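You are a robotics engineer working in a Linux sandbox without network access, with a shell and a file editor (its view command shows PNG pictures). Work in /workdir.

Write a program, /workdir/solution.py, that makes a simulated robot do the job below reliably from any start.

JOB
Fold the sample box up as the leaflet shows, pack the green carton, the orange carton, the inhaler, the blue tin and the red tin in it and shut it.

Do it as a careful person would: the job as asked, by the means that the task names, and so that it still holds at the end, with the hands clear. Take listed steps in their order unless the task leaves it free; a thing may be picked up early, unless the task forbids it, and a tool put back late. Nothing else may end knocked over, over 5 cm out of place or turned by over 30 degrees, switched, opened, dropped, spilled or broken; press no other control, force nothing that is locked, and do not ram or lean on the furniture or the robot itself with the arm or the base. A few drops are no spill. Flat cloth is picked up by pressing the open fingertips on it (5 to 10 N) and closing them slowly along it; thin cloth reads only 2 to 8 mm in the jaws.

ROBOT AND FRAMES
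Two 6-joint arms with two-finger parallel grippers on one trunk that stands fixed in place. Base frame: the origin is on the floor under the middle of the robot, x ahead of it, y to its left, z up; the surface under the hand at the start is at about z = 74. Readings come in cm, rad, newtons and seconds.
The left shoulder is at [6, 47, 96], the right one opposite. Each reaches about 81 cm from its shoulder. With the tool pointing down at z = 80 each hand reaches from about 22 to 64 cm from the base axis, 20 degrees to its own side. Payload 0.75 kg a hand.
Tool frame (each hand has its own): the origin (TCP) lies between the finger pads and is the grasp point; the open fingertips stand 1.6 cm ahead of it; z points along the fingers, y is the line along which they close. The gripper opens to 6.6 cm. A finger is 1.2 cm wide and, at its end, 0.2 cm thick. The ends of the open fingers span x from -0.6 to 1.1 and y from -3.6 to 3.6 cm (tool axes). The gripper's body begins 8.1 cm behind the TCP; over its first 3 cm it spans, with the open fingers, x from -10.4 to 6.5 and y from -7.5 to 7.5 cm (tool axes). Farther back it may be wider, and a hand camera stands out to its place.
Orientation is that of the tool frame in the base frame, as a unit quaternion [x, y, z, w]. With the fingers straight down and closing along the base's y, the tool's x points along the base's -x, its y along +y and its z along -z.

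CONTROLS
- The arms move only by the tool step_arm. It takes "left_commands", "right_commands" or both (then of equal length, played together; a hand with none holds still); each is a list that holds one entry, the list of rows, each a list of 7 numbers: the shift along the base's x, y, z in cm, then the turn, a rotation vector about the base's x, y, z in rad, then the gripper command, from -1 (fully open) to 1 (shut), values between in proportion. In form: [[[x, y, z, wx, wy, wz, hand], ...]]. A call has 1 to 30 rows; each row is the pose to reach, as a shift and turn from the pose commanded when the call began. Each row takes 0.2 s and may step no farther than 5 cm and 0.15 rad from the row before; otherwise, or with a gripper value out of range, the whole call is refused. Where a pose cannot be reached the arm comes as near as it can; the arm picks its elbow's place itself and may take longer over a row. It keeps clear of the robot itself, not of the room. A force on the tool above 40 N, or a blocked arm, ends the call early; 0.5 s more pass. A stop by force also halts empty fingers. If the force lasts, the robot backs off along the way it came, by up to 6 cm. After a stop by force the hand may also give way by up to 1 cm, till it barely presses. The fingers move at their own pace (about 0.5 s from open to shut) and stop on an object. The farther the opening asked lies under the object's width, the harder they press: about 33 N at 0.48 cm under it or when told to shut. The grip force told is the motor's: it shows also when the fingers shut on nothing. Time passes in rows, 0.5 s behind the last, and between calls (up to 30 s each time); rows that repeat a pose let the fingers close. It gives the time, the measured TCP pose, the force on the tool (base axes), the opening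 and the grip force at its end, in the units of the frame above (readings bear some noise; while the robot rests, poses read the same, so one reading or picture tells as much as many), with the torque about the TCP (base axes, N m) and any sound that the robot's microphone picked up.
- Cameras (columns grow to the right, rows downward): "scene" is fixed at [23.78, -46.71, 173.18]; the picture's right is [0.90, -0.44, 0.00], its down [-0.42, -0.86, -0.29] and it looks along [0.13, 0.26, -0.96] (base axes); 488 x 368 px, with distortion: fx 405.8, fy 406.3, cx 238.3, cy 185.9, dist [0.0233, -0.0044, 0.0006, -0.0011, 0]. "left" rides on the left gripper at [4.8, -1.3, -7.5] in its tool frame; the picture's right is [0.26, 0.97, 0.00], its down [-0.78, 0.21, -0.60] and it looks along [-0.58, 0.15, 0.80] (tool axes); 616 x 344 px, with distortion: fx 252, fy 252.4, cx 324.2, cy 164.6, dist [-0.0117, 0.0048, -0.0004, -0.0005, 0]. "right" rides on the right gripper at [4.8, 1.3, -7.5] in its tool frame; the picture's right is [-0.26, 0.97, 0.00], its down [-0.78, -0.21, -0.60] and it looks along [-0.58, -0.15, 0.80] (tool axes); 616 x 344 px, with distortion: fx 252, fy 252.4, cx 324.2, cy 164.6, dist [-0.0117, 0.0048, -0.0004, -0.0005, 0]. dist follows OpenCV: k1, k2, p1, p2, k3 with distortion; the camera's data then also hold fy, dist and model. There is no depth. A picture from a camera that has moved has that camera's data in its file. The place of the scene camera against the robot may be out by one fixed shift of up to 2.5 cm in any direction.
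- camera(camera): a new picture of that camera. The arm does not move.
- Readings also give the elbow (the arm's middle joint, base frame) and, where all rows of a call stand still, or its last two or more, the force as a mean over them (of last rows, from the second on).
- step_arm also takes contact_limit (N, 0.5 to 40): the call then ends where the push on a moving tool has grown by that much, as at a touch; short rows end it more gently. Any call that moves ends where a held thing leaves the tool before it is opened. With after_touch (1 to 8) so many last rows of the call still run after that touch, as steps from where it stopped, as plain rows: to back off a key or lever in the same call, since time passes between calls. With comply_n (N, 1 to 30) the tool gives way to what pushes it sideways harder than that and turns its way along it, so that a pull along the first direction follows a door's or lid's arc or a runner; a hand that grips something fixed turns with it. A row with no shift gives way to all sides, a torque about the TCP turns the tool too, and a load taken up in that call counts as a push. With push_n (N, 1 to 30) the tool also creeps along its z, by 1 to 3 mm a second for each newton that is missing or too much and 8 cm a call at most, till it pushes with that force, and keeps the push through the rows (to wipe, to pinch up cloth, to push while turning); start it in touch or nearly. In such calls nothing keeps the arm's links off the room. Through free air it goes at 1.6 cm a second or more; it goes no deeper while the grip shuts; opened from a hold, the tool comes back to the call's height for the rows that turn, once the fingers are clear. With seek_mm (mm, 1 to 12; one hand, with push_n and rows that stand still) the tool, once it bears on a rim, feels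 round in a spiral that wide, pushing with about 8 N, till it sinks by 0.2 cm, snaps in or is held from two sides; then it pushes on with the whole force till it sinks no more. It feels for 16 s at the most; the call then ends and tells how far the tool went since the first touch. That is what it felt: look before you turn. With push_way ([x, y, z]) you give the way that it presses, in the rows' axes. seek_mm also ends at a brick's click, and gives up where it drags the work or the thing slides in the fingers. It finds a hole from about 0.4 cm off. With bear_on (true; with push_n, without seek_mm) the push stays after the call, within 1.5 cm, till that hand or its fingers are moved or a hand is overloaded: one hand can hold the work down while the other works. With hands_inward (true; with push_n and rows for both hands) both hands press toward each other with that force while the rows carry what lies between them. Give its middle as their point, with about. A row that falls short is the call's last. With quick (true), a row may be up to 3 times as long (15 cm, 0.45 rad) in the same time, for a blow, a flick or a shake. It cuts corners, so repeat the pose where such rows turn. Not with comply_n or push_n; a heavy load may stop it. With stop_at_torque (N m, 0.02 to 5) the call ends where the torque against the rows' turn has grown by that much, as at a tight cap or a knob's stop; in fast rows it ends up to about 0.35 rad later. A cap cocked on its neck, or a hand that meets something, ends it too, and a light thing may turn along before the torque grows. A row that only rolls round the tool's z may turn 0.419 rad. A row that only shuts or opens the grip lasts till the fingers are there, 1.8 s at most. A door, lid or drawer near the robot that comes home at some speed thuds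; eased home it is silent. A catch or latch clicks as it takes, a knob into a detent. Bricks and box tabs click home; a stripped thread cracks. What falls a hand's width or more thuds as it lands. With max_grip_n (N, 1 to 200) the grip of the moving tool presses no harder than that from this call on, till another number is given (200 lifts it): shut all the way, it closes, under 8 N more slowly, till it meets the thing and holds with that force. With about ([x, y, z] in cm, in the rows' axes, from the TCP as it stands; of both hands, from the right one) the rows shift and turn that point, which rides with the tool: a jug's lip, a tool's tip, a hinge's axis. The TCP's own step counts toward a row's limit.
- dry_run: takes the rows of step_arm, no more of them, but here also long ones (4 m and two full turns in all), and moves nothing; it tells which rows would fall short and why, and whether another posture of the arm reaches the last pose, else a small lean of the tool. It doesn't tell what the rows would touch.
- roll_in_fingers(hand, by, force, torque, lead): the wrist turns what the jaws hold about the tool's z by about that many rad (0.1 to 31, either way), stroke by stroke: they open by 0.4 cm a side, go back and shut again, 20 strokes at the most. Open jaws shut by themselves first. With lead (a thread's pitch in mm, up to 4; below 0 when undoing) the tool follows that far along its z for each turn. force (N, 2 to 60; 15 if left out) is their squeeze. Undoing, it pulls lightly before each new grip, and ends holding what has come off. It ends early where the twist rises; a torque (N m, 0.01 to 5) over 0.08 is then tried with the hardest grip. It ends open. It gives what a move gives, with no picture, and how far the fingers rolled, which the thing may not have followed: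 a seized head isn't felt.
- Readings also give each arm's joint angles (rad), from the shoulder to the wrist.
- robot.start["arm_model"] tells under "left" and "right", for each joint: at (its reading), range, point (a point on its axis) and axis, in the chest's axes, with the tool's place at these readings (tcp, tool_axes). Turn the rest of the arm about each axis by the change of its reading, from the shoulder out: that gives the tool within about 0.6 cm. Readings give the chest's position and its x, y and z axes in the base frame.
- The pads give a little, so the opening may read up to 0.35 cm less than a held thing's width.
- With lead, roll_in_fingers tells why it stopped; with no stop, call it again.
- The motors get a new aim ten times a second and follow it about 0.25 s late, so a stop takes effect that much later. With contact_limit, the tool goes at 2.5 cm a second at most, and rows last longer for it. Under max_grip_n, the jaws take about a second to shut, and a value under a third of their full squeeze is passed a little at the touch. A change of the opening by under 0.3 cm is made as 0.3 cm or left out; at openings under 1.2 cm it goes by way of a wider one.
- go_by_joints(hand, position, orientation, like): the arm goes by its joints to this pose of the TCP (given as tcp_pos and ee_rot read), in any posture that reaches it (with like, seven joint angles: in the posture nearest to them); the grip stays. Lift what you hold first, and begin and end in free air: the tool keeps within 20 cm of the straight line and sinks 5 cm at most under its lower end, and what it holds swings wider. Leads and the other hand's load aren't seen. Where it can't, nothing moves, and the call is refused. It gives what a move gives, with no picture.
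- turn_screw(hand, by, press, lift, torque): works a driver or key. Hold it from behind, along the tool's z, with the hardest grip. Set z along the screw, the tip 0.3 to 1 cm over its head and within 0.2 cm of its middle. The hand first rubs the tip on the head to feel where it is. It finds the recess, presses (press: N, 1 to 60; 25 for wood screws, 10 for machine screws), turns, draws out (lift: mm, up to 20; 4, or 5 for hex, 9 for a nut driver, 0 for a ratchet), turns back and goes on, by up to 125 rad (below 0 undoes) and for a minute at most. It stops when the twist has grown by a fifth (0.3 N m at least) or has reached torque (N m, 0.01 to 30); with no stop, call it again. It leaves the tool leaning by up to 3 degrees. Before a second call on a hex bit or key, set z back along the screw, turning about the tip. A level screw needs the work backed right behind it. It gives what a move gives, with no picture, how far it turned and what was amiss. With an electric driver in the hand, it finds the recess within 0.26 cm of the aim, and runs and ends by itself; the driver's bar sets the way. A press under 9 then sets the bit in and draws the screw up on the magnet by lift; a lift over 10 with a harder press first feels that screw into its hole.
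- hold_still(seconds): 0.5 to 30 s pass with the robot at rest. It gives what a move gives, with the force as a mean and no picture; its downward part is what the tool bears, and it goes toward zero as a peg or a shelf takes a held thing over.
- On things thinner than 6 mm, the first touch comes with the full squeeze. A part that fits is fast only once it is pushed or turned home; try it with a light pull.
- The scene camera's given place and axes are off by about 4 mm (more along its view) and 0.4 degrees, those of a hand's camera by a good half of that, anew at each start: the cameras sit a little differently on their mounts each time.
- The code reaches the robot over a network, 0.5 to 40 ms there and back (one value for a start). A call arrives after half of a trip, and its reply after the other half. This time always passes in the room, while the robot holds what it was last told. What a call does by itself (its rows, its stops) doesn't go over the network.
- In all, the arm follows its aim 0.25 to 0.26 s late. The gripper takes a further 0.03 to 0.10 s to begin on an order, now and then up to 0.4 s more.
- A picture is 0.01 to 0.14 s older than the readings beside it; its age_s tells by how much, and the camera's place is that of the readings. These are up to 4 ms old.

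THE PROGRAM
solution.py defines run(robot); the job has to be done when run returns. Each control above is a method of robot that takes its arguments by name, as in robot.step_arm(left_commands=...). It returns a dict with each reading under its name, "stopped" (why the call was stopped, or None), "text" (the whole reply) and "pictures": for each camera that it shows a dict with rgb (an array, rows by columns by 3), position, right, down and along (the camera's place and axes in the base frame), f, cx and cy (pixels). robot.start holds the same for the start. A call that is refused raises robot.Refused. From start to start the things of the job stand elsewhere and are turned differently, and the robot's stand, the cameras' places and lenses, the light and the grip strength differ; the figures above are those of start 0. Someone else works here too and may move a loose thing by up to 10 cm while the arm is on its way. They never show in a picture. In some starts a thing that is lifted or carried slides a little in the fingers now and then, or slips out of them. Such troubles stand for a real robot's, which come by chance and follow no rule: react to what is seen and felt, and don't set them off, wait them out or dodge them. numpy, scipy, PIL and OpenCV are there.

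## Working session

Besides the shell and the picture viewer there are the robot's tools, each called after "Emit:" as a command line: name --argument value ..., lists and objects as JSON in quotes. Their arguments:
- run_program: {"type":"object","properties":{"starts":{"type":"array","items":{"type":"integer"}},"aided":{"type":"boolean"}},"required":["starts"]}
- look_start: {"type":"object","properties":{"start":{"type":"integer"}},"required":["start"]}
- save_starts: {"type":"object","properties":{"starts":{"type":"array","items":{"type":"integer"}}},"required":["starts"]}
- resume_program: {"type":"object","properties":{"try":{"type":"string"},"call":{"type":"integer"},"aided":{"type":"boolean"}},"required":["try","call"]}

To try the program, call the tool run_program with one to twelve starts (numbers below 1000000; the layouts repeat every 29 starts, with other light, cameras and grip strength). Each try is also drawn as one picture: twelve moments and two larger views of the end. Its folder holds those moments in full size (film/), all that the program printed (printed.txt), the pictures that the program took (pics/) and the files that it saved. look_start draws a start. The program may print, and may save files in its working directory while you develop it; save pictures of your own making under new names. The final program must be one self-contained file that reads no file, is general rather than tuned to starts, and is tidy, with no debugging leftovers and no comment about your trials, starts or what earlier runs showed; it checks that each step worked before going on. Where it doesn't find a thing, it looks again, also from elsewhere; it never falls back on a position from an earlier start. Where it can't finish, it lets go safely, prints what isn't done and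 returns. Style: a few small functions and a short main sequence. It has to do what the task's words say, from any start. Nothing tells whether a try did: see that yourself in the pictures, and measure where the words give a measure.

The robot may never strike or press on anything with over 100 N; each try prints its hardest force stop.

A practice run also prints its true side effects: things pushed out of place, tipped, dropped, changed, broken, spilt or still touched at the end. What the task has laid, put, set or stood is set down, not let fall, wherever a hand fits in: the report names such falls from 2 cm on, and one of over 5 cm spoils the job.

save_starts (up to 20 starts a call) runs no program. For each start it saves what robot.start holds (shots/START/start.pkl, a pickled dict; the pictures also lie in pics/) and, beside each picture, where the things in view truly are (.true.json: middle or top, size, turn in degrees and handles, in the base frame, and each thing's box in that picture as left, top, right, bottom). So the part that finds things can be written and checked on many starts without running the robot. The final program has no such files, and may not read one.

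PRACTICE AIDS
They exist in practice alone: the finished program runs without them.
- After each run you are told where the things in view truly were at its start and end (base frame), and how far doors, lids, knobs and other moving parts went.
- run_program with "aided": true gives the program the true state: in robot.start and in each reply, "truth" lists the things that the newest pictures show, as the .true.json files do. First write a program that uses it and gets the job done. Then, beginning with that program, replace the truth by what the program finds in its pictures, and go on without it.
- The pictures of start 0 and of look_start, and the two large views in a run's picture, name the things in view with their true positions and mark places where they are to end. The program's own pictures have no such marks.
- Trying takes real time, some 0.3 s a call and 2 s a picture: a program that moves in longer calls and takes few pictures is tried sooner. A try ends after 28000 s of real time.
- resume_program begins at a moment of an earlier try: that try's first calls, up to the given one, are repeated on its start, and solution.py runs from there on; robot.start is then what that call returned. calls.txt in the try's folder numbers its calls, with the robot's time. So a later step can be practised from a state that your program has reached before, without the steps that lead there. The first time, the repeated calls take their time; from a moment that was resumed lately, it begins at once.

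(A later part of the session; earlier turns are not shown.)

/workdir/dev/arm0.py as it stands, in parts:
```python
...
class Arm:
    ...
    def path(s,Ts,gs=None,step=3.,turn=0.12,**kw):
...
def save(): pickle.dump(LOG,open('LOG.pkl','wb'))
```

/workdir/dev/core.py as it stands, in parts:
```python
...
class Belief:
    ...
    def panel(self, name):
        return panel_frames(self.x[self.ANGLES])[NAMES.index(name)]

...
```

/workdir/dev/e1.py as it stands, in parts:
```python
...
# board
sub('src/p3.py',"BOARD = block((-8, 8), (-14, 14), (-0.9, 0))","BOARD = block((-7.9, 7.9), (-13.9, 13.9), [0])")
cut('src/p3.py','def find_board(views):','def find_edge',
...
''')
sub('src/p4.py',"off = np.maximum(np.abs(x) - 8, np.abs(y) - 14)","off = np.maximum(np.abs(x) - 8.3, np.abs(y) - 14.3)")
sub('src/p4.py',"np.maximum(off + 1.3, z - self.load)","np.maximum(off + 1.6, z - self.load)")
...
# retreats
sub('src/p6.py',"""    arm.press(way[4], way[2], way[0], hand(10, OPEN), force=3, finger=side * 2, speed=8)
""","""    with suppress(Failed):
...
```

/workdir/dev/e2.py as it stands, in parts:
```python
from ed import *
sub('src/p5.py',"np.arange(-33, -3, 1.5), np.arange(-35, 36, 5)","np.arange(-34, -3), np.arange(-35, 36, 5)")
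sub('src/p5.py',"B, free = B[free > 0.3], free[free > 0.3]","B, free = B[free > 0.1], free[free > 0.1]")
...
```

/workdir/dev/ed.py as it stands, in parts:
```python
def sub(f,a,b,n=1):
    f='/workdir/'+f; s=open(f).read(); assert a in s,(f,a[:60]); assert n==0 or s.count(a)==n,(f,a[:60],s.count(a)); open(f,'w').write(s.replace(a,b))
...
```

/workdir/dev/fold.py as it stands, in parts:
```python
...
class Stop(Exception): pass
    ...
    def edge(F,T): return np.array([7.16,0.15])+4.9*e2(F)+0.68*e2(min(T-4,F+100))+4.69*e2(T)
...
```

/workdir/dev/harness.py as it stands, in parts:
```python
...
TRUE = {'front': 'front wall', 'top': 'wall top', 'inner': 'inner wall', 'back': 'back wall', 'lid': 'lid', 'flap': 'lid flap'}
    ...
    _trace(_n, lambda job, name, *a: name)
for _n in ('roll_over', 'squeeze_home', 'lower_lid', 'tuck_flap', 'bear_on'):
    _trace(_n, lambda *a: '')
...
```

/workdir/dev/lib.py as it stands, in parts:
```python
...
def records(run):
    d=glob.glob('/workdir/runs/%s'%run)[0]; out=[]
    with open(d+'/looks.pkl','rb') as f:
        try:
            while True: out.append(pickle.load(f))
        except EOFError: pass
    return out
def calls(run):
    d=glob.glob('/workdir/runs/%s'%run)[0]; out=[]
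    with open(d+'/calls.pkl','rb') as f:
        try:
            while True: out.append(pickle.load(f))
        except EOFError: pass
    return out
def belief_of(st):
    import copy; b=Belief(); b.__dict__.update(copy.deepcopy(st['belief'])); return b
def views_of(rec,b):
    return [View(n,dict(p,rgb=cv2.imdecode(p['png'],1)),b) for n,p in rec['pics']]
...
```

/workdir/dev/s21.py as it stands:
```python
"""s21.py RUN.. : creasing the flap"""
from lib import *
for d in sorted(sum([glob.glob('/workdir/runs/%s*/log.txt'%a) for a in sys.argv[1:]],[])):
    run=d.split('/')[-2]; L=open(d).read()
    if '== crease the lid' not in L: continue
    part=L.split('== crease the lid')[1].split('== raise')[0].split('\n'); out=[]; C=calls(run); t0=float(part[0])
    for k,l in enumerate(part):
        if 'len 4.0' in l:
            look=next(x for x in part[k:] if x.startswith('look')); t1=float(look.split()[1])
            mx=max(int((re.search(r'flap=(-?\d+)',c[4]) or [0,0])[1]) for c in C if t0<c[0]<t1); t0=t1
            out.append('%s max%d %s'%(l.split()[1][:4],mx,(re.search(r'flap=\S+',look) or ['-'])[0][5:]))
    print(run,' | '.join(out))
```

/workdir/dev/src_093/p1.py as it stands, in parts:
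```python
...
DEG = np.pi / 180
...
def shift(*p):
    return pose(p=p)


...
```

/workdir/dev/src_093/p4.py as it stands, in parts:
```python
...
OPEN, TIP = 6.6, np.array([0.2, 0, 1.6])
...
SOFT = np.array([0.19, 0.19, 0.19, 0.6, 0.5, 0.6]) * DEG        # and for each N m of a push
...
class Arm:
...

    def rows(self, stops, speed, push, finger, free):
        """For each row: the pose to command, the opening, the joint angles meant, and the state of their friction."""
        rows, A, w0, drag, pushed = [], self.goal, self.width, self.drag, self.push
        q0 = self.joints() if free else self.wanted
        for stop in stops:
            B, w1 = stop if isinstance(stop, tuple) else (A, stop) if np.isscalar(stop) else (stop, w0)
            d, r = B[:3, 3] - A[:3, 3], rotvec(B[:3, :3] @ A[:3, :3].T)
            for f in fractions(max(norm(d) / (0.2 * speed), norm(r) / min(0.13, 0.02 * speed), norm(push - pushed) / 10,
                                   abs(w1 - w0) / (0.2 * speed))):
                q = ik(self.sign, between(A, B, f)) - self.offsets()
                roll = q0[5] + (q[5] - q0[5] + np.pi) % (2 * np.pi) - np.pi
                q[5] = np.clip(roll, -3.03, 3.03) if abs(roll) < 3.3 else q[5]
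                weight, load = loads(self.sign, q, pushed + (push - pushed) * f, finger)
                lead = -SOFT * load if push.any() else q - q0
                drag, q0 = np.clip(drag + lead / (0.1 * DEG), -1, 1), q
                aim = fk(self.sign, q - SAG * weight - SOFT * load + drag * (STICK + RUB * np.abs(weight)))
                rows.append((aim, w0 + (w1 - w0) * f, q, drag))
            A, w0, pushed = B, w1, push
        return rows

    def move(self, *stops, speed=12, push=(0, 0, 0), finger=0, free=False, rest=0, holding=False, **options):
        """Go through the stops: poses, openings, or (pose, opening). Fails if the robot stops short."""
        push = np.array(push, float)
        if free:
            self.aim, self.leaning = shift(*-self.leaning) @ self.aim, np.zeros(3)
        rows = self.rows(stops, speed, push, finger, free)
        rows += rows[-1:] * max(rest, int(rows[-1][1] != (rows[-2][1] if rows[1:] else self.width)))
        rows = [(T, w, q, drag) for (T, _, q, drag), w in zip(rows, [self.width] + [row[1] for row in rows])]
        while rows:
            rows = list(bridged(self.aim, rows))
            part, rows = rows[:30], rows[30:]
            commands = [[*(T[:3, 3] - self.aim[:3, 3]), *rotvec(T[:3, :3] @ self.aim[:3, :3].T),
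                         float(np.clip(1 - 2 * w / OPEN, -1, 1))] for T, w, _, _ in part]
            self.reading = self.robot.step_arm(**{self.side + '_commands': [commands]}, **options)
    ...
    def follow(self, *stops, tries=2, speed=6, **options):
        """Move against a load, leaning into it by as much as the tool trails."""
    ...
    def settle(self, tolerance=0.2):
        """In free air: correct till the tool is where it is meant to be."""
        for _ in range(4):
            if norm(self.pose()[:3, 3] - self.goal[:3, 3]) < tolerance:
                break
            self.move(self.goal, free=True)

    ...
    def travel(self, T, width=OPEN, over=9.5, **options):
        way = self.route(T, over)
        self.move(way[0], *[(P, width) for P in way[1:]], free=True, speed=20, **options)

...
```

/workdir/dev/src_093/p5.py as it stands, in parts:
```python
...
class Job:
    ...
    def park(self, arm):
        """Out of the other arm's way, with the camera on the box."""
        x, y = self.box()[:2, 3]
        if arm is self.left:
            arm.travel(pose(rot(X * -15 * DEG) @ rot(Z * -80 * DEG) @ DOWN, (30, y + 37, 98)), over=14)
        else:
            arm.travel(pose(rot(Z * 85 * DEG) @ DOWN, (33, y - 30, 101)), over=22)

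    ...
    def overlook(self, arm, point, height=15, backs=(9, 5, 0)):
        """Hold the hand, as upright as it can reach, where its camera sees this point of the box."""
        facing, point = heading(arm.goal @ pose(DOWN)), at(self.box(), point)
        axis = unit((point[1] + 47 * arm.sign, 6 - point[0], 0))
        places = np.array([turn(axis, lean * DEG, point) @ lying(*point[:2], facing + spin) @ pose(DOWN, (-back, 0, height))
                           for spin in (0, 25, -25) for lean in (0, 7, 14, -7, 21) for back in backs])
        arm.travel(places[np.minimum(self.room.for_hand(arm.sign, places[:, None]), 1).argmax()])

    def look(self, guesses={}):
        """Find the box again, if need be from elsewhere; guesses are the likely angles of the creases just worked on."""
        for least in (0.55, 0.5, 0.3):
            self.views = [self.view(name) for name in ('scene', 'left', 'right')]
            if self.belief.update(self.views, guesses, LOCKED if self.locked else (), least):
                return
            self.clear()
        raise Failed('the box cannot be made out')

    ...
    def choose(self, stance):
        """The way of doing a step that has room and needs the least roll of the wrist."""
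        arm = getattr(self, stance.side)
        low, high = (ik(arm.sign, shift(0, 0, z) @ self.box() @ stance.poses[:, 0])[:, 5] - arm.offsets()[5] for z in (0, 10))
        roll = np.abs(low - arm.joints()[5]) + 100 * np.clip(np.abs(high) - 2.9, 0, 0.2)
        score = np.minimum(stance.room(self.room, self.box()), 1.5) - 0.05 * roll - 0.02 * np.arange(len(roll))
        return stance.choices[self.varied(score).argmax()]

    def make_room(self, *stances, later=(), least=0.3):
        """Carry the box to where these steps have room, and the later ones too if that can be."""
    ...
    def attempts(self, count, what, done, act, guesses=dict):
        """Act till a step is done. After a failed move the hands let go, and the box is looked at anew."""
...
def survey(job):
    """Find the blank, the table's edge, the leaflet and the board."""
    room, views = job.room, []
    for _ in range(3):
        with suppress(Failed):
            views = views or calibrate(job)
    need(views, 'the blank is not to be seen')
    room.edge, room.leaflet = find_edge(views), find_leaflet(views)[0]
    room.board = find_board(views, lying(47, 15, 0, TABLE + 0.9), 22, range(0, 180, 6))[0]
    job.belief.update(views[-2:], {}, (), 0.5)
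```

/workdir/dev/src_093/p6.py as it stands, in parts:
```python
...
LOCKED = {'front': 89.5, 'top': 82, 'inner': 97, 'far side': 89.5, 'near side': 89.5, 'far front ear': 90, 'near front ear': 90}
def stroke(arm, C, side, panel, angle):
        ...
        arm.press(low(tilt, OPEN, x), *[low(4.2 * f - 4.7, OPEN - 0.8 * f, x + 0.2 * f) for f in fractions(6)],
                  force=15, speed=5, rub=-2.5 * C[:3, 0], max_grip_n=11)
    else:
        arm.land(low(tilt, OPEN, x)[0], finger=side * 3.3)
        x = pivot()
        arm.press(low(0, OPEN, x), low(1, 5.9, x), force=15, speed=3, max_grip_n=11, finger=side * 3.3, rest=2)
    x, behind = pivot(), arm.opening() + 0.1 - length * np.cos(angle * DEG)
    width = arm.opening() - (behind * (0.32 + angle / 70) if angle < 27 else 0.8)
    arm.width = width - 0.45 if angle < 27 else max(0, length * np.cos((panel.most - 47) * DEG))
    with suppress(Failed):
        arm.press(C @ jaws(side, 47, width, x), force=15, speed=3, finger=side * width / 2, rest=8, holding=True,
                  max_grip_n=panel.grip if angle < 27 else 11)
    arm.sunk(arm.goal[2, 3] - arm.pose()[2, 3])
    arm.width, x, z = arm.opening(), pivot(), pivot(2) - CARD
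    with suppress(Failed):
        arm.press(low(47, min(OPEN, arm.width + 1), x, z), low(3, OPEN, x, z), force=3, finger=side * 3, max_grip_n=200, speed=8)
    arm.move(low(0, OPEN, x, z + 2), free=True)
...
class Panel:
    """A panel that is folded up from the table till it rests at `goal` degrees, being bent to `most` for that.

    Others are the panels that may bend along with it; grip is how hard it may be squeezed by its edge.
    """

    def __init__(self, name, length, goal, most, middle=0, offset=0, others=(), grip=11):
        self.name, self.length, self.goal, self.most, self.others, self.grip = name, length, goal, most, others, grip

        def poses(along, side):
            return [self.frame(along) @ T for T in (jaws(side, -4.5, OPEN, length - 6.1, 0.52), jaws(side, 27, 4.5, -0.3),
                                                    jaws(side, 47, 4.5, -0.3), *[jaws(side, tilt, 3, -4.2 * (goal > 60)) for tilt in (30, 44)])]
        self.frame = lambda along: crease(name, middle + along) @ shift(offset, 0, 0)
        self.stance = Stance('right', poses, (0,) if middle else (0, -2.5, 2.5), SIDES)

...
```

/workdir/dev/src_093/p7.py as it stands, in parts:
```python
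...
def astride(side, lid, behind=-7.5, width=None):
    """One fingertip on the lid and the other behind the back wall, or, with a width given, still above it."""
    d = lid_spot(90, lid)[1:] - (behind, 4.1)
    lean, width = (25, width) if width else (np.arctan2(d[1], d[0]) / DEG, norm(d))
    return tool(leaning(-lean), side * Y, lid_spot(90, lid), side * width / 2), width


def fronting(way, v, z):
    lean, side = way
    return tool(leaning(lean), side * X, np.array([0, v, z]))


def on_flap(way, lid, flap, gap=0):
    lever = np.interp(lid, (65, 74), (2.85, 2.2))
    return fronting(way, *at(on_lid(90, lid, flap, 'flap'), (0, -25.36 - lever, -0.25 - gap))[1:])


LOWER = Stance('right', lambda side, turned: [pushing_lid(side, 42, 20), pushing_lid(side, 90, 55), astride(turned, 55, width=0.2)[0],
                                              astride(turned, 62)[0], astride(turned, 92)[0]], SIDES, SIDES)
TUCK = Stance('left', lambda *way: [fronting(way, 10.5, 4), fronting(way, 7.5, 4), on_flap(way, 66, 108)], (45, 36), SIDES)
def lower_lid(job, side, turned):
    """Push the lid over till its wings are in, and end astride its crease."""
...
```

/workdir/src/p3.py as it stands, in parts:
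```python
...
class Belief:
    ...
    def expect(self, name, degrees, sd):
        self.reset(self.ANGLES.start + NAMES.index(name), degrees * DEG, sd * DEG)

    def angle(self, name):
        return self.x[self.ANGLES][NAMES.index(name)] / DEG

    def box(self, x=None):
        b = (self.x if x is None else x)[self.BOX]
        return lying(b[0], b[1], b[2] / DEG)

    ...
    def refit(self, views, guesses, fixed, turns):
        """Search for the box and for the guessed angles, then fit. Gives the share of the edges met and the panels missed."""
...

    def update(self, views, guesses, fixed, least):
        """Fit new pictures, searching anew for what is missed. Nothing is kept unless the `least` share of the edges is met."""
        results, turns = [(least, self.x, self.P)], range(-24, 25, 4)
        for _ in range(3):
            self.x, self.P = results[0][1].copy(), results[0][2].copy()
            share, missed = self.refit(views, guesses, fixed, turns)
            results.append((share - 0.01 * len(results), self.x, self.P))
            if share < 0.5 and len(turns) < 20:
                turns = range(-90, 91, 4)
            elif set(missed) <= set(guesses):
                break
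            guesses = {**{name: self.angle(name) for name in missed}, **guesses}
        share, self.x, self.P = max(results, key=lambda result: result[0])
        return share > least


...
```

```bash
cd /workdir && ls -d dev/src_*; grep -n "^LID_PARTS" dev/src_*/p6.py; python - <<'E'
L=[l.split() for l in open('/workdir/runs/093_start211/calls.txt')]
prev=0;out=[];d=[]
for k,t,_,n in L:
    t=float(t)
    if 740<t<960:
        if n=='camera':
            if d: print(k,t,len(d),' '.join('%.1f'%x for x in d)); d=[]
        else: d.append(t-prev)
    prev=t
E
ls runs/093_start211/pics | grep right.png | sort -n | tr '\n' ' '
```

```text
dev/src_081
dev/src_082
dev/src_086
dev/src_089
dev/src_089b
dev/src_091
dev/src_091run
dev/src_092
dev/src_093
dev/src_081/p6.py:92:LID_PARTS = [Panel('flap', 3.99, 44, 102), Panel('far wing', 4.06, 89, 172, -20.1), Panel('near wing', 4.06, 89, 172, -20.1)]
dev/src_082/p6.py:99:LID_PARTS = [Panel('flap', 3.99, 44, 102), Panel('far wing', 4.06, 89, 172, -20.1), Panel('near wing', 4.06, 89, 172, -20.1)]
dev/src_086/p6.py:105:LID_PARTS = [Panel('flap', 3.99, 44, 102), Panel('far wing', 4.06, 89, 172, -20.1), Panel('near wing', 4.06, 89, 172, -20.1)]
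dev/src_089/p6.py:105:LID_PARTS = [Panel('flap', 3.99, 44, 102), Panel('far wing', 4.06, 89, 172, -20.1), Panel('near wing', 4.06, 89, 172, -20.1)]
dev/src_089b/p6.py:105:LID_PARTS = [Panel('flap', 3.99, 44, 102), Panel('far wing', 4.06, 89, 172, -20.1), Panel('near wing', 4.06, 89, 172, -20.1)]
dev/src_091/p6.py:108:LID_PARTS = [Panel('flap', 3.99, 65, 132), Panel('far wing', 4.06, 89, 172, -20.1), Panel('near wing', 4.06, 89, 172, -20.1)]
dev/src_091run/p6.py:108:LID_PARTS = [Panel('flap', 3.99, 65, 132), Panel('far wing', 4.06, 89, 172, -20.1), Panel('near wing', 4.06, 89, 172, -20.1)]
dev/src_092/p6.py:110:LID_PARTS = [Panel('flap', 3.99, 65, 132), Panel('far wing', 4.06, 89, 172, -20.1), Panel('near wing', 4.06, 89, 172, -20.1)]
dev/src_093/p6.py:110:LID_PARTS = [Panel('flap', 3.99, 65, 132), Panel('far wing', 4.06, 89, 172, -20.1), Panel('near wing', 4.06, 89, 172, -20.1)]
499 753.0 8 1.0 1.5 1.2 0.7 1.4 1.0 3.0 3.7
514 781.2 12 4.8 1.0 0.7 1.6 1.3 1.0 6.9 5.0 1.0 2.1 0.7 2.0
528 801.2 11 2.5 1.0 0.7 1.6 0.9 1.8 4.9 1.5 2.2 0.7 2.0
542 821.5 11 2.5 0.9 0.8 1.5 1.0 2.0 5.0 1.4 2.2 0.8 1.9
556 842.9 11 4.9 1.0 0.7 1.6 1.1 1.0 2.1 3.6 2.5 0.8 1.9
570 863.5 11 2.6 0.9 0.8 1.5 1.0 1.7 5.0 1.5 2.7 0.8 1.9
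585 884.7 12 2.3 1.1 0.8 1.5 1.8 0.8 1.5 4.6 1.0 2.8 0.9 2.0
594 897.2 6 2.6 2.5 2.1 1.7 1.6 1.7
609 919.1 12 3.3 1.0 0.7 1.6 1.3 1.0 2.1 5.0 0.9 2.2 0.7 2.0
623 939.4 11 2.5 0.9 0.8 1.5 1.0 2.0 5.0 1.5 2.1 0.8 1.9
000_right.png 006_right.png 009_right.png 011_right.png 014_right.png 016_right.png 019_right.png 021_right.png 024_right.png 027_right.png 069_right.png 084_right.png 100_right.png 116_right.png 133_right.png 143_right.png 160_right.png 176_right.png 190_right.png 206_right.png 221_right.png 237_right.png 247_right.png 262_right.png 269_right.png 284_right.png 299_right.png 308_right.png 323_right.png 330_right.png 344_right.png 357_right.png 373_right.png 387_right.png 401_right.png 416_right.png 433_right.png 447_right.png 461_right.png 470_right.png 475_right.png 538_right.png 553_right.png 567_right.png 581_right.png 595_right.png 609_right.png 624_right.png 633_right.png 648_right.png 662_right.png 676_right.png 691_right.png 701_right.png 711_right.png 720_right.png 747_right.png 771_right.png 787_right.png 804_right.png 822_right.png 841_right.png 881_right.png 887_right.png 926_right.png 969_right.png 1009_right.png 1015_right.png 1021_right.png 1027_right.png 1033_right.png 1039_right.png 
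```

```bash
cd /workdir/runs/093_start211/pics && python - <<'E'
from PIL import Image, ImageDraw
W=Image.new('RGB',(616*3,344*2))
for i,p in enumerate((553,567,581,595,609,624)):
    im=Image.open(f'{p}_right.png'); ImageDraw.Draw(im).text((5,5),str(p),fill='yellow'); W.paste(im,(616*(i%3),344*(i//3)))
W.save('/tmp/v.png')
E
cd /workdir/dev; python s21.py 089 086 087 088 | head -40
```

```text
086_start0 stro max2  | stro max29 29 | stro max79 41 | stro max119 65
086_start11 stro max20 20 | stro max79 42(-3) | stro max99 50
086_start14 stro max17 17 | stro max69 35 | stro max102 51
086_start15 stro max1  | stro max26 26 | stro max97 49
086_start16 stro max25 25 | stro max87 46
086_start17 stro max24 24 | stro max68 41 | stro max124 68
086_start18 stro max21 21 | stro max34 33 | stro max98 53
086_start19 stro max7 7 | stro max76 40 | stro max112 61
086_start21 stro max19 19 | stro max80 39 | stro max112 61
086_start25 stro max26 26 | stro max90 44 | stro max125 68
086_start3 stro max26 26 | stro max94 50
086_start5 stro max6 6 | stro max27 25 | stro max83 44 | stro max126 69
089_start31 stro max30 30 | stro max113 61
089_start41 stro max18 18 | stro max30 30 | stro max100 50
089_start42 stro max20 20 | stro max78 41 | stro max112 61
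089_start49 stro max23 23 | stro max82 44 | stro max119 66
089_start51 stro max26 26 | stro max98 50
089_start52 stro max21 21 | stro max73 38 | stro max118 65
089_start53 stro max22 22 | stro max75 40 | stro max101 51
089_start55 stro max18 18 | stro max25 25 | stro max77 41 | stro max117 64
089_start56 stro max23 23 | stro max86 46
089_start57 stro max26 26 | stro max96 50
```

View /tmp/v.png

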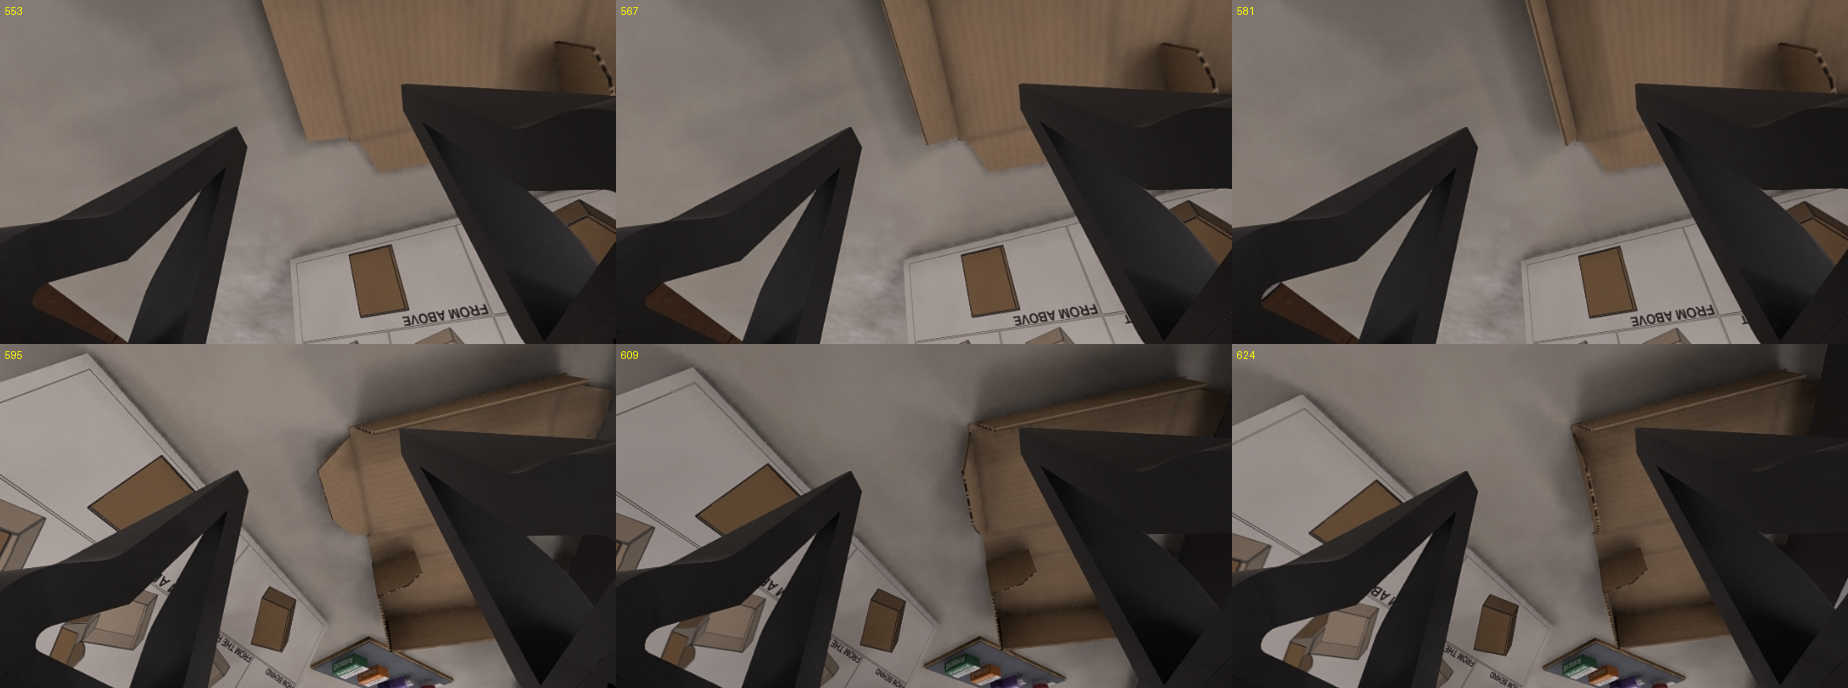

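```bash
cd /workdir/dev && python s11.py 089 090 2>&1 | cut -c1-200; diff <(sed -n '/^def on_flap/,$p' src_089b/p7.py) <(sed -n '/^def on_flap/,$p' ../src/p7.py)
```

```text
089_start41 off -0.2 (7.3 11.8)90/62/49 (6.1 9.5)90/64/72 (5.5 8.2)85/70/94 R85/75/86 (5.7 7.7)86/77/79 R86/77/78 (5.6 7.7)86/78/78 R86/79/70
089_start41 off -0.2 (7.3 11.6)90/63/50 (6.3 9.5)90/66/64 (5.7 8.2)85/74/84 (5.6 8.3)85/74/87 R85/75/80 (5.7 7.7)86/77/83 R86/77/83 (5.6 7.6)86/77/83 R86/77/84
089_start41 off -0.3 (7.2 11.4)89/65/51 (7.2 11.7)89/65/51 (6.0 9.6)88/67/68 (5.6 8.2)85/74/88 R85/75/80 (5.7 7.5)86/77/82 R86/77/82 (5.7 7.5)86/77/82 R86/77/82
089_start42 off 0.2 (7.3 11.1)90/62/60 (6.1 9.5)90/63/79 (5.8 8.2)89/64/99 (5.6 8.2)89/65/102 R87/70/100 (5.8 7.1)88/70/102 R90/70/105 (6.0 6.1)90/70/104 R90/74/106
089_start49 off 0.0 (7.2 11.0)90/64/65 (5.7 8.2)88/68/96 (5.6 8.3)88/68/96 R86/76/85 (5.9 6.9)86/76/95 R87/73/106 (6.0 6.1)88/71/107 R90/74/111 (7.0 7.7)89/74/97
089_start51 off -0.1 (7.1 11.7)90/60/50 (6.1 9.5)89/64/74 (5.4 8.5)85/71/91 R85/73/87 (5.9 7.4)86/78/78 R86/78/78 (5.6 7.4)86/78/78 R86/79/73
089_start51 off -0.1 (7.1 11.5)90/62/53 (6.2 9.3)89/65/70 (5.7 8.4)85/72/84 (5.6 8.3)85/72/88 R85/72/87 (6.1 7.0)86/77/84 R86/77/88 (6.0 5.9)86/76/99 R86/79/100
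089_start52 off -0.1 (7.2 10.9)90/65/64 (6.1 9.5)90/65/70 (5.7 8.2)88/68/99 (5.6 8.3)88/68/101 R85/73/99 (5.8 7.1)86/72/105 R89/68/116 (5.9 5.9)89/68/114 R88/75/113
089_start55 off -0.3 (7.3 11.1)90/62/63 (5.6 8.2)89/64/100 (5.6 8.3)89/64/100 R87/69/98 (6.0 6.9)88/68/98 R90/69/100 (6.0 6.0)90/69/104 R90/73/105 (6.9 7.8)90/73/98
089_start56 off 0.1 (7.1 11.7)90/61/45 (6.2 9.6)90/64/66 (5.7 8.2)85/72/85 (5.6 8.3)85/72/86 R85/72/84 (5.9 7.1)86/77/85 R87/75/86 (6.0 5.7)87/75/105 R88/76/109
089_start57 off 0.1 (7.2 11.6)90/65/49 (7.1 12.0)90/65/49 (6.0 9.6)89/66/67 (5.7 8.1)85/75/83 R86/76/77 (5.7 7.6)86/77/78 R86/77/78 (5.6 7.6)86/78/77 R86/78/73
089_start57 off 0.2 (6.9 11.6)90/63/52 (6.1 9.6)89/66/68 (5.9 8.2)85/75/82 (5.7 8.3)86/76/84 R86/77/62 (5.9 6.9)86/82/62 R86/83/62 (6.3 6.1)87/86/50 R87/86/50
089_start57 off 0.1 (6.8 10.2)87/68/46 (6.2 9.5)86/70/63 (5.9 8.3)85/74/81 (5.6 8.2)85/75/87 R86/76/74 (5.7 7.5)86/79/74 R86/79/74 (6.2 5.9)87/86/54 R87/85/53
090_start59 off -0.6 (7.2 11.3)90/65/56 (6.1 9.6)90/65/62 (5.7 8.1)86/74/86 (5.5 8.2)85/74/90 R86/76/79 (5.4 7.9)86/77/79 R86/77/79 (5.4 7.9)86/78/78
090_start59 off -0.8 (7.3 11.5)89/65/57 (6.1 9.6)88/67/62 (5.5 8.3)85/71/94 R86/75/81 (5.6 7.7)86/77/82 R86/77/82 (5.6 7.6)86/77/82 R86/77/82 (7.8 6.0)89/72/97
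090_start59 off -0.7 (7.3 11.2)90/65/57 (7.1 11.7)90/65/57 (7.3 11.3)90/65/57 (6.1 9.4)89/67/61 (5.6 8.3)85/75/89 R86/77/72 (5.8 7.1)86/81/67 R86/82/66 (6.1 6.1)87/86/51
090_start59 off -0.6 (7.0 9.8)89/66/50 (6.1 9.3)87/69/64 (5.8 8.4)85/73/82 (5.5 8.3)85/73/91 R85/76/83 (5.4 8.3)86/77/83 R86/77/83 (5.5 7.6)86/77/83 R86/77/84
090_start60 off 0.1 (5.7 13.8)86/63/-38 (5.4 13.7)86/62/-40 (5.4 13.8)86/61/-37 (5.9 9.4)85/62/-14 (5.5 8.3)85/62/-14 R85/72/-33 (6.1 7.2)85/74/-28 R85/74/-28 (6.1 5.9)86/78/-32
090_start60 off 0.3 (7.1 10.0)85/67/-11 (6.9 10.2)85/67/-11 (5.4 8.5)84/68/-11 (5.4 8.4)84/68/-11 R86/70/-22 (5.8 6.7)85/72/-14 R86/74/-22 (6.2 5.8)86/76/-19 R86/79/-30
090_start62 off -0.2 (7.3 11.0)90/61/65 (6.1 9.5)90/62/79 (5.6 8.2)87/68/96 R85/74/92 (5.8 7.0)85/74/94 R88/74/98 (6.1 5.8)88/73/99 R90/73/103 (7.0 7.6)90/74/98
090_start64 off -0.3 (7.3 11.3)90/62/58 (5.5 8.2)86/67/101 R85/72/99 (5.8 6.9)86/70/100 R89/71/103 (6.0 6.1)89/71/103 R89/75/102 (7.0 8.1)88/76/95 R88/82/94
090_start65 off -0.2 (7.2 10.8)90/62/68 (6.1 9.4)90/62/84 (5.4 8.1)90/62/113 R90/62/121 (5.7 7.1)90/62/117 R90/66/120 (6.0 6.1)90/66/116 R90/73/116 (7.1 7.7)90/72/98
090_start66 off 0.3 (7.1 11.2)90/64/68 (6.1 9.6)90/64/72 (5.6 8.2)89/67/101 R88/70/101 (5.9 7.0)90/65/104 R90/68/108 (6.0 6.0)90/67/108 R90/73/108 (7.1 7.7)90/72/98
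090_start67 off 0.1 (7.1 10.5)90/63/74 (5.7 8.2)88/67/99 (5.6 8.1)88/67/99 R90/66/102 (5.9 7.0)90/65/103 R90/65/108 (5.9 6.3)90/65/111 R91/64/110
090_start67 off 0.1 (7.1 10.8)89/65/75 (5.8 9.7)89/65/75 (5.7 8.2)87/69/94 R90/65/102 (6.0 6.8)90/65/103 R90/65/108 (5.9 6.3)90/64/110 R91/64/110 (7.0 7.5)91/65/97
090_start67 off 0.1 (7.0 7.5)91/65/97 R91/66/93
090_start67 off -0.0 (7.1 10.6)90/62/75 (5.7 8.3)89/65/99 (5.6 8.3)89/65/102 R90/65/104 (5.9 6.9)90/65/104 R91/65/111 (6.0 6.5)91/65/111 R91/64/111 (6.8 7.3)91/65/101
090_start67 off -0.0 (6.8 7.3)91/65/101 R91/65/99
090_start67 off -0.0 (7.2 10.3)87/68/65 (5.9 9.5)87/68/66 (5.5 8.3)85/71/93 R90/66/99 (6.0 7.0)90/65/102 R91/64/109 (6.0 6.2)91/64/111 R91/64/110 (6.9 7.5)91/65/96
090_start67 off -0.0 (6.9 7.5)91/65/96 R91/81/59 R91/82/59 R86/75/66 (36.3 22.4)58/51/66 R68/39/66 (36.2 22.5)68/40/66 R49/42/66 (36.3 22.2)38/40/67
090_start68 off 0.1 (7.2 10.7)90/61/68 (6.1 9.4)90/62/78 (5.7 8.5)87/67/92 (5.5 8.3)87/67/97 R85/72/96 (5.7 7.2)86/71/98 R89/70/103 (5.9 6.0)90/69/103 R89/77/98
090_start72 off -0.4 (7.1 11.1)90/62/68 (6.1 9.6)90/63/74 (5.7 8.2)89/64/98 (5.5 8.2)89/65/102 R88/68/100 (5.7 6.9)88/67/103 R90/69/107 (6.0 6.1)90/69/104 R90/75/103
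090_start82 off -0.0 (7.3 10.9)90/61/69 (6.1 9.4)90/62/84 (5.5 8.4)88/65/106 R86/72/103 (5.9 6.9)88/70/102 R90/71/107 (6.1 5.9)90/70/106 R90/76/105 (6.7 7.9)90/76/98
090_start83 off -0.4 (7.2 11.3)90/64/60 (6.0 9.6)90/64/71 (5.6 8.3)87/68/95 R85/75/85 (5.9 7.1)85/75/94 R86/78/97 (6.0 6.1)86/78/101 R87/80/105 (7.0 7.7)86/81/93
1,2c1,3
< def on_flap(side, lid, flap, gap=0):
<     return fronting(side, *at(on_lid(90, lid, flap, 'flap'), (0, -27.56, -0.25 - gap))[1:])
---
> def on_flap(way, lid, flap, gap=0):
>     lever = np.interp(lid, (65, 74), (2.85, 2.2))
>     return fronting(way, *at(on_lid(90, lid, flap, 'flap'), (0, -25.36 - lever, -0.25 - gap))[1:])
7c8
< TUCK = Stance('left', lambda side: [fronting(side, 10.5, 4), fronting(side, 7.5, 4), on_flap(side, 66, 108)], SIDES)
---
> TUCK = Stance('left', lambda *way: [fronting(way, 10.5, 4), fronting(way, 7.5, 4), on_flap(way, 66, 108)], (45, 36), SIDES)
25c26
< def tuck_flap(job, side, turned):
---
> def tuck_flap(job, way, turned):
32c33
<     left.move(B @ fronting(side, 10.5, 5), B @ fronting(side, 10.5, 10.5), B @ on_flap(side, 62, job.angle('flap'), 1.2), free=True)
---
>     left.move(B @ fronting(way, 10.5, 5), B @ fronting(way, 10.5, 10.5), B @ on_flap(way, 62, job.angle('flap'), 1.2), free=True)
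34,36c35,37
<     left.follow(B @ on_flap(side, 62, 85), speed=5)
<     for lid, flap in ((66, 108), (71, 108), (76, 104)):
<         left.follow(B @ on_flap(side, lid, flap), speed=5)
---
>     left.follow(B @ on_flap(way, 62, 88), speed=5)
>     for lid, flap in ((65, 111), (71, 109), (76, 104)):
>         left.follow(B @ on_flap(way, lid, flap), speed=5)
49,50c50,51
<         (side,), (push, turned), B = job.choose(TUCK), job.choose(LOWER), job.box()
<         job.left.travel(B @ fronting(side, 9.5, 4), over=10)
---
>         way, (side, turned), B = job.choose(TUCK), job.choose(LOWER), job.box()
>         job.left.travel(B @ fronting(way, 9.5, 4), over=10)
52,54c53,55
<         job.left.move(B @ fronting(side, 7.5, 4), speed=5)
<         lower_lid(job, push, turned)
<         tuck_flap(job, side, turned)
---
>         job.left.move(B @ fronting(way, 7.5, 4), speed=5)
>         lower_lid(job, side, turned)
>         tuck_flap(job, way, turned)
59c60
<     job.attempts(3, 'the lid does not stay shut', lambda: job.angle('back') + job.angle('lid') > 174, act,
---
>     job.attempts(4, 'the lid does not stay shut', lambda: job.angle('back') + job.angle('lid') > 174, act,
```

```bash
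cd /workdir && python - <<'E'
import sys; sys.path.insert(0,'dev')
from ed import sub
# flap creasing
sub('src/p6.py',"max(0, length * np.cos((panel.most - 47) * DEG))","panel.gap")
sub('src/p6.py',"""    Others are the panels that may bend along with it; grip is how hard it may be squeezed by its edge.""",
"""    Others are the panels that may bend along with it. It may be squeezed by its edge with `grip`, till the jaws are `gap` apart.""")
sub('src/p6.py',"""others=(), grip=11):
        self.name, self.length, self.goal, self.most, self.others, self.grip = name, length, goal, most, others, grip
""","""others=(), grip=11, gap=0):
        self.name, self.length, self.goal, self.most = name, length, goal, most
        self.others, self.grip, self.gap = others, grip, gap
""")
sub('src/p6.py',"LID_PARTS = [Panel('flap', 3.99, 65, 132), Panel('far wing', 4.06, 89, 172, -20.1), Panel('near wing', 4.06, 89, 172, -20.1)]",
"""LID_PARTS = [Panel('flap', 3.99, 62, 128, gap=1.6),      # the flap keeps some spring, as that holds the lid shut
             Panel('far wing', 4.06, 89, 172, -20.1), Panel('near wing', 4.06, 89, 172, -20.1)]""")
# bearing
sub('src/p4.py',"def rows(self, stops, speed, push, finger, free):","def rows(self, stops, speed, push, finger, free, bearing):")
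sub('src/p4.py',"""                lead = -SOFT * load if push.any() else q - q0
""","""                lead = -SOFT * load if push.any() else q - q0
                lead[1] += bearing
""")
sub('src/p4.py','''free=False, rest=0, holding=False, **options):
        """Go through the stops: poses, openings, or (pose, opening). Fails if the robot stops short."""''',
'''free=False, bearing=False, rest=0, holding=False, **options):
        """Go through the stops: poses, openings, or (pose, opening). Fails if the robot stops short.

        When `bearing` on something that springs, the shoulder is not let up.
        """''')
sub('src/p4.py',"self.rows(stops, speed, push, finger, free)","self.rows(stops, speed, push, finger, free, bearing)")
# looks with several guesses
sub('src/p3.py','''    def update(self, views, guesses, fixed, least):
        """Fit new pictures, searching anew for what is missed. Nothing is kept unless the `least` share of the edges is met."""
        results, turns = [(least, self.x, self.P)], range(-24, 25, 4)
        for _ in range(3):
            self.x, self.P = results[0][1].copy(), results[0][2].copy()
            share, missed = self.refit(views, guesses, fixed, turns)
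            results.append((share - 0.01 * len(results), self.x, self.P))
            if share < 0.5 and len(turns) < 20:
                turns = range(-90, 91, 4)
            elif set(missed) <= set(guesses):
                break
            guesses = {**{name: self.angle(name) for name in missed}, **guesses}
        share, self.x, self.P = max(results, key=lambda result: result[0])
        return share > least
''','''    def fits(self, views, guesses, fixed, x, P):
        """Fits from the state x, P on, searching anew for what is missed; each with its share of the edges met."""
        turns = range(-24, 25, 4)
        for k in range(1, 4):
            self.x, self.P = x.copy(), P.copy()
            share, missed = self.refit(views, guesses, fixed, turns)
            yield share - 0.01 * k, self.x, self.P
            if share < 0.5 and len(turns) < 20:
                turns = range(-90, 91, 4)
            elif set(missed) <= set(guesses):
                break
            guesses = {**{name: self.angle(name) for name in missed}, **guesses}

    def update(self, views, cases, fixed, least):
        """Keep the best fit to new pictures from these sets of guesses, unless less than the `least` share of the edges is met."""
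        before = least, self.x, self.P
        results = [result for guesses in cases for result in self.fits(views, guesses, fixed, *before[1:])]
        share, self.x, self.P = max(before, *results, key=lambda result: result[0])
        return share > least
''')
sub('src/p5.py','''    def look(self, guesses={}):
        """Find the box again, if need be from elsewhere; guesses are the likely angles of the creases just worked on."""''',
'''    def look(self, guesses={}, *others):
        """Find the box again, if need be from elsewhere, given one or more guesses at the angles of the creases just worked on."""''')
sub('src/p5.py',"self.belief.update(self.views, guesses, LOCKED","self.belief.update(self.views, (guesses, *others), LOCKED")
sub('src/p5.py',"job.belief.update(views[-2:], {}, (), 0.5)","job.belief.update(views[-2:], [{}], (), 0.5)")
s=open('src/p7.py').read()
s=s[:s.index('def tuck_flap')]+'''def press_lid(job, turned, lid, rest=0):
    T, width = astride(turned, lid)
    job.right.follow((job.box() @ T, width), speed=5, bearing=True, rest=rest)


def tuck_flap(job, way, turned):
    """Bend the flap back with the left hand while the right lowers the lid."""
    arm, B = job.left, job.box()
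    arm.move(B @ fronting(way, 10.5, 5), B @ fronting(way, 10.5, 10.5), B @ on_flap(way, 62, job.angle('flap'), 1.2), free=True)
    arm.settle()
    arm.follow(B @ on_flap(way, 62, 88), speed=5)
    for lid, flap in ((65, 111), (71, 109), (76, 104)):
        arm.follow(B @ on_flap(way, lid, flap), speed=5)
        press_lid(job, turned, lid - 1.5)
    arm.move(arm.goal @ shift(0, 0, -2), speed=5)


def push_home(job, turned, rest):
    """Push the lid home, hold it while its creases set, and draw back far enough to miss it should it spring open."""
    arm, forward = job.right, job.box()[:3, 1]
    press_lid(job, turned, 84)
    press_lid(job, turned, 94, rest)
    arm.move(OPEN, shift(*Z - 0.3 * forward) @ arm.goal)
    arm.move(*[shift(*up * Z - back * forward) @ arm.goal for up, back in ((5, 3), (10, 8), (17, 7))], free=True)


def shut_lid(job):
    """Leaflet step 8."""
    def closure():
        return job.angle('back') + job.angle('lid')

    def act():
        job.make_room(LOWER, TUCK, least=-1)
        way, (side, turned), B = job.choose(TUCK), job.choose(LOWER), job.box()
        if closure() < 150:
            job.left.travel(B @ fronting(way, 9.5, 4), over=10)
            job.left.settle()
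            job.left.move(B @ fronting(way, 7.5, 4), speed=5)
            lower_lid(job, side, turned)
            tuck_flap(job, way, turned)
        else:
            job.right.travel(B @ shift(0, 0, 2) @ astride(turned, 66, -8.7)[0], 6, over=16)
            job.right.settle()
            job.right.follow(B @ astride(turned, 70, -8.7)[0])
        push_home(job, turned, next(rests))
        job.park(job.left)
        job.overlook(job.right, (0, 0, 0), 22)
        job.belief.expect('flap', 88, 3)
        job.look({'back': 88, 'lid': 92}, sprung)
    sprung, rests = {'back': 50, 'lid': 48, 'flap': job.angle('flap')}, iter((8, 40, 40, 40))
    job.attempts(4, 'the lid does not stay shut', lambda: closure() > 174, act, lambda: sprung)


'''
open('src/p7.py','w').write(s)
E
sed -i "s/for _n in ('roll_over', 'squeeze_home', 'lower_lid', 'tuck_flap', 'bear_on')/for _n in ('roll_over', 'squeeze_home', 'lower_lid', 'tuck_flap', 'push_home', 'bear_on')/" dev/harness.py
cat > dev/s23.py <<'E'
"""s23.py RUN..: two-case looks at the end"""
from lib import *
for d in sorted(sum([glob.glob('/workdir/runs/%s*/looks.pkl'%a) for a in sys.argv[1:]],[])):
    run=d.split('/')[-2]
    for r in records(run):
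        if r.get('kind')=='look' and r['before']['step']==6 and r['args'][0] and r['args'][0][0].get('lid')==92:
            out=[]
            for cases in ([{'back':88,'lid':92}],[{'back':50,'lid':48,'flap':70}]):
                b=belief_of(r['before']); V=views_of(r,b)[:3]
                share,b.x,b.P=max(b.fits(V,cases[0],LOCKED,b.x,b.P),key=lambda t:t[0])
                out.append('%.2f %.0f/%.0f/%.0f'%(share,b.angle('back'),b.angle('lid'),b.angle('flap')))
            t=r['after']['truth']; print(run,'true',*['%.0f'%t[TRUE[n]]['now'] for n in ('back','lid','flap')],'|',' | '.join(out),flush=True)
E
cd dev; time python s23.py 094 089_start57 090_start59 090_start6 092
```

```text
089_start57 true 51 51 43 | 0.20 43/91/45 | 0.84 52/49/19
089_start57 true 51 51 43 | 0.18 38/92/50 | 0.95 50/52/41
090_start59 true 51 50 48 | 0.14 37/94/88 | 0.82 52/50/50
090_start60 true 51 54 -11 | 0.55 19/90/88 | 0.76 52/53/-8
090_start60 true 51 54 -8 | 0.59 17/90/88 | 0.77 50/55/2
090_start62 true 87 92 87 | 0.88 88/90/88 | 0.24 3/27/69
090_start64 true 88 95 85 | 0.77 87/95/88 | 0.39 0/24/69
090_start65 true 88 94 86 | 0.74 88/92/88 | 0.27 -3/27/69
090_start66 true 88 94 86 | 0.92 87/90/88 | 0.38 -0/30/69
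090_start68 true 87 92 87 | 0.91 87/90/88 | 0.40 12/30/69
092_start118 true 87 91 88 | 0.85 88/91/88 | 0.35 64/110/21
092_start58 true 87 93 87 | 0.89 87/90/88 | 0.41 15/48/69
092_start61 true 88 94 86 | 0.97 87/90/88 | 0.44 9/33/72
092_start63 true 87 92 87 | 0.92 87/90/88 | 0.46 15/39/69
092_start69 true 87 92 88 | 0.92 87/90/88 | 0.38 9/30/69
092_start71 true 87 92 88 | 0.89 87/92/88 | 0.27 -3/3/69
092_start73 true 87 92 87 | 0.91 88/90/88 | 0.34 18/0/69
092_start74 true 88 93 87 | 0.93 88/89/88 | 0.46 9/45/69
092_start75 true 88 93 86 | 0.94 86/95/88 | 0.44 33/-24/69
092_start76 true 88 93 86 | 0.94 87/90/88 | 0.29 36/-3/69
092_start77 true 87 92 88 | 0.92 87/90/88 | 0.38 18/42/69
092_start84 true 87 92 88 | 0.88 86/94/88 | 0.43 12/42/69
094_start211 true 51 50 82 | 0.13 39/93/88 | 0.86 53/48/84
094_start211 true 87 91 89 | 0.85 88/89/88 | 0.32 6/36/69
real	1m37.973s
user	1m53.786s
sys	0m0.885s
```

```bash
cd /workdir && ls && ls dev src runs | head -150 && wc -l src/*
```

```text
a.png
b.png
dev
m.png
pics
runs
s0.png
shots
solution.py
src
start0
stats.py
stats2.py
stats3.py
dev:
D.pkl
D2.pkl
__pycache__
a1.py
a2.py
a3.py
a4.py
a5.py
all.sh
arm0.py
at.py
bd.py
build.py
c1.py
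c2.py
c3.py
c4.py
c5.py
c6.py
c7.py
c8.py
c9.py
calls.py
cl.py
core.py
devkit.py
e1.py
e2.py
ed.py
final_093.py
fold.py
fs.py
g1.py
g2.py
harness.py
kin.py
lay.pkl
lay.py
lg.py
lib.py
mock.py
mock2.py
mv.py
obs.py
p2.py
pv.txt
rb.py
rb2.py
rebuild.py
rect.py
rl.py
s1.py
s10.py
s11.py
s12.py
s13.py
s2.py
s20.py
s21.py
s22.py
s23.py
s3.py
s4.py
s5.py
s6.py
s7.py
s8.py
s9.py
sheet.py
sq.py
src_081
src_082
src_086
src_089
src_089b
src_091
src_091run
src_092
src_093
st.py
st2.py
st3.py
state_093_start211.pkl
t1.py
t10.py
t11.py
t12.py
t13.py
t14.py
t2.py
t3.py
t4.py
t5.py
t6.py
t7.py
t8.py
t9.py
tips.py
top.py
track.py
u1.py
v1.py
v2.py
v3.py
v4.py
vs.py

runs:
003_start4
004_start30
005_start30
006_start29
007_start10
007_start3
007_start32
008_start3
009_start10
010_start10
011_start10
012_start10
013_start10
014_start10
015_start10
016_start10
017_start10
018_start34
018_start5
019_start5
020_start5
021_start5
022_start5
023_start5
024_start5
025_start5
026_start5
027_start5
028_start5
029_start5
030_start5
031_start5
032_start5
033_start5
034_start5
035_start5
036_start10
036_start3
036_start4
036_start5
037_start5
  137 src/p1.py
  115 src/p2.py
  352 src/p3.py
  220 src/p4.py
  256 src/p5.py
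  191 src/p6.py
  277 src/p7.py
  182 src/p8.py
   16 src/p9.py
 1746 total
```

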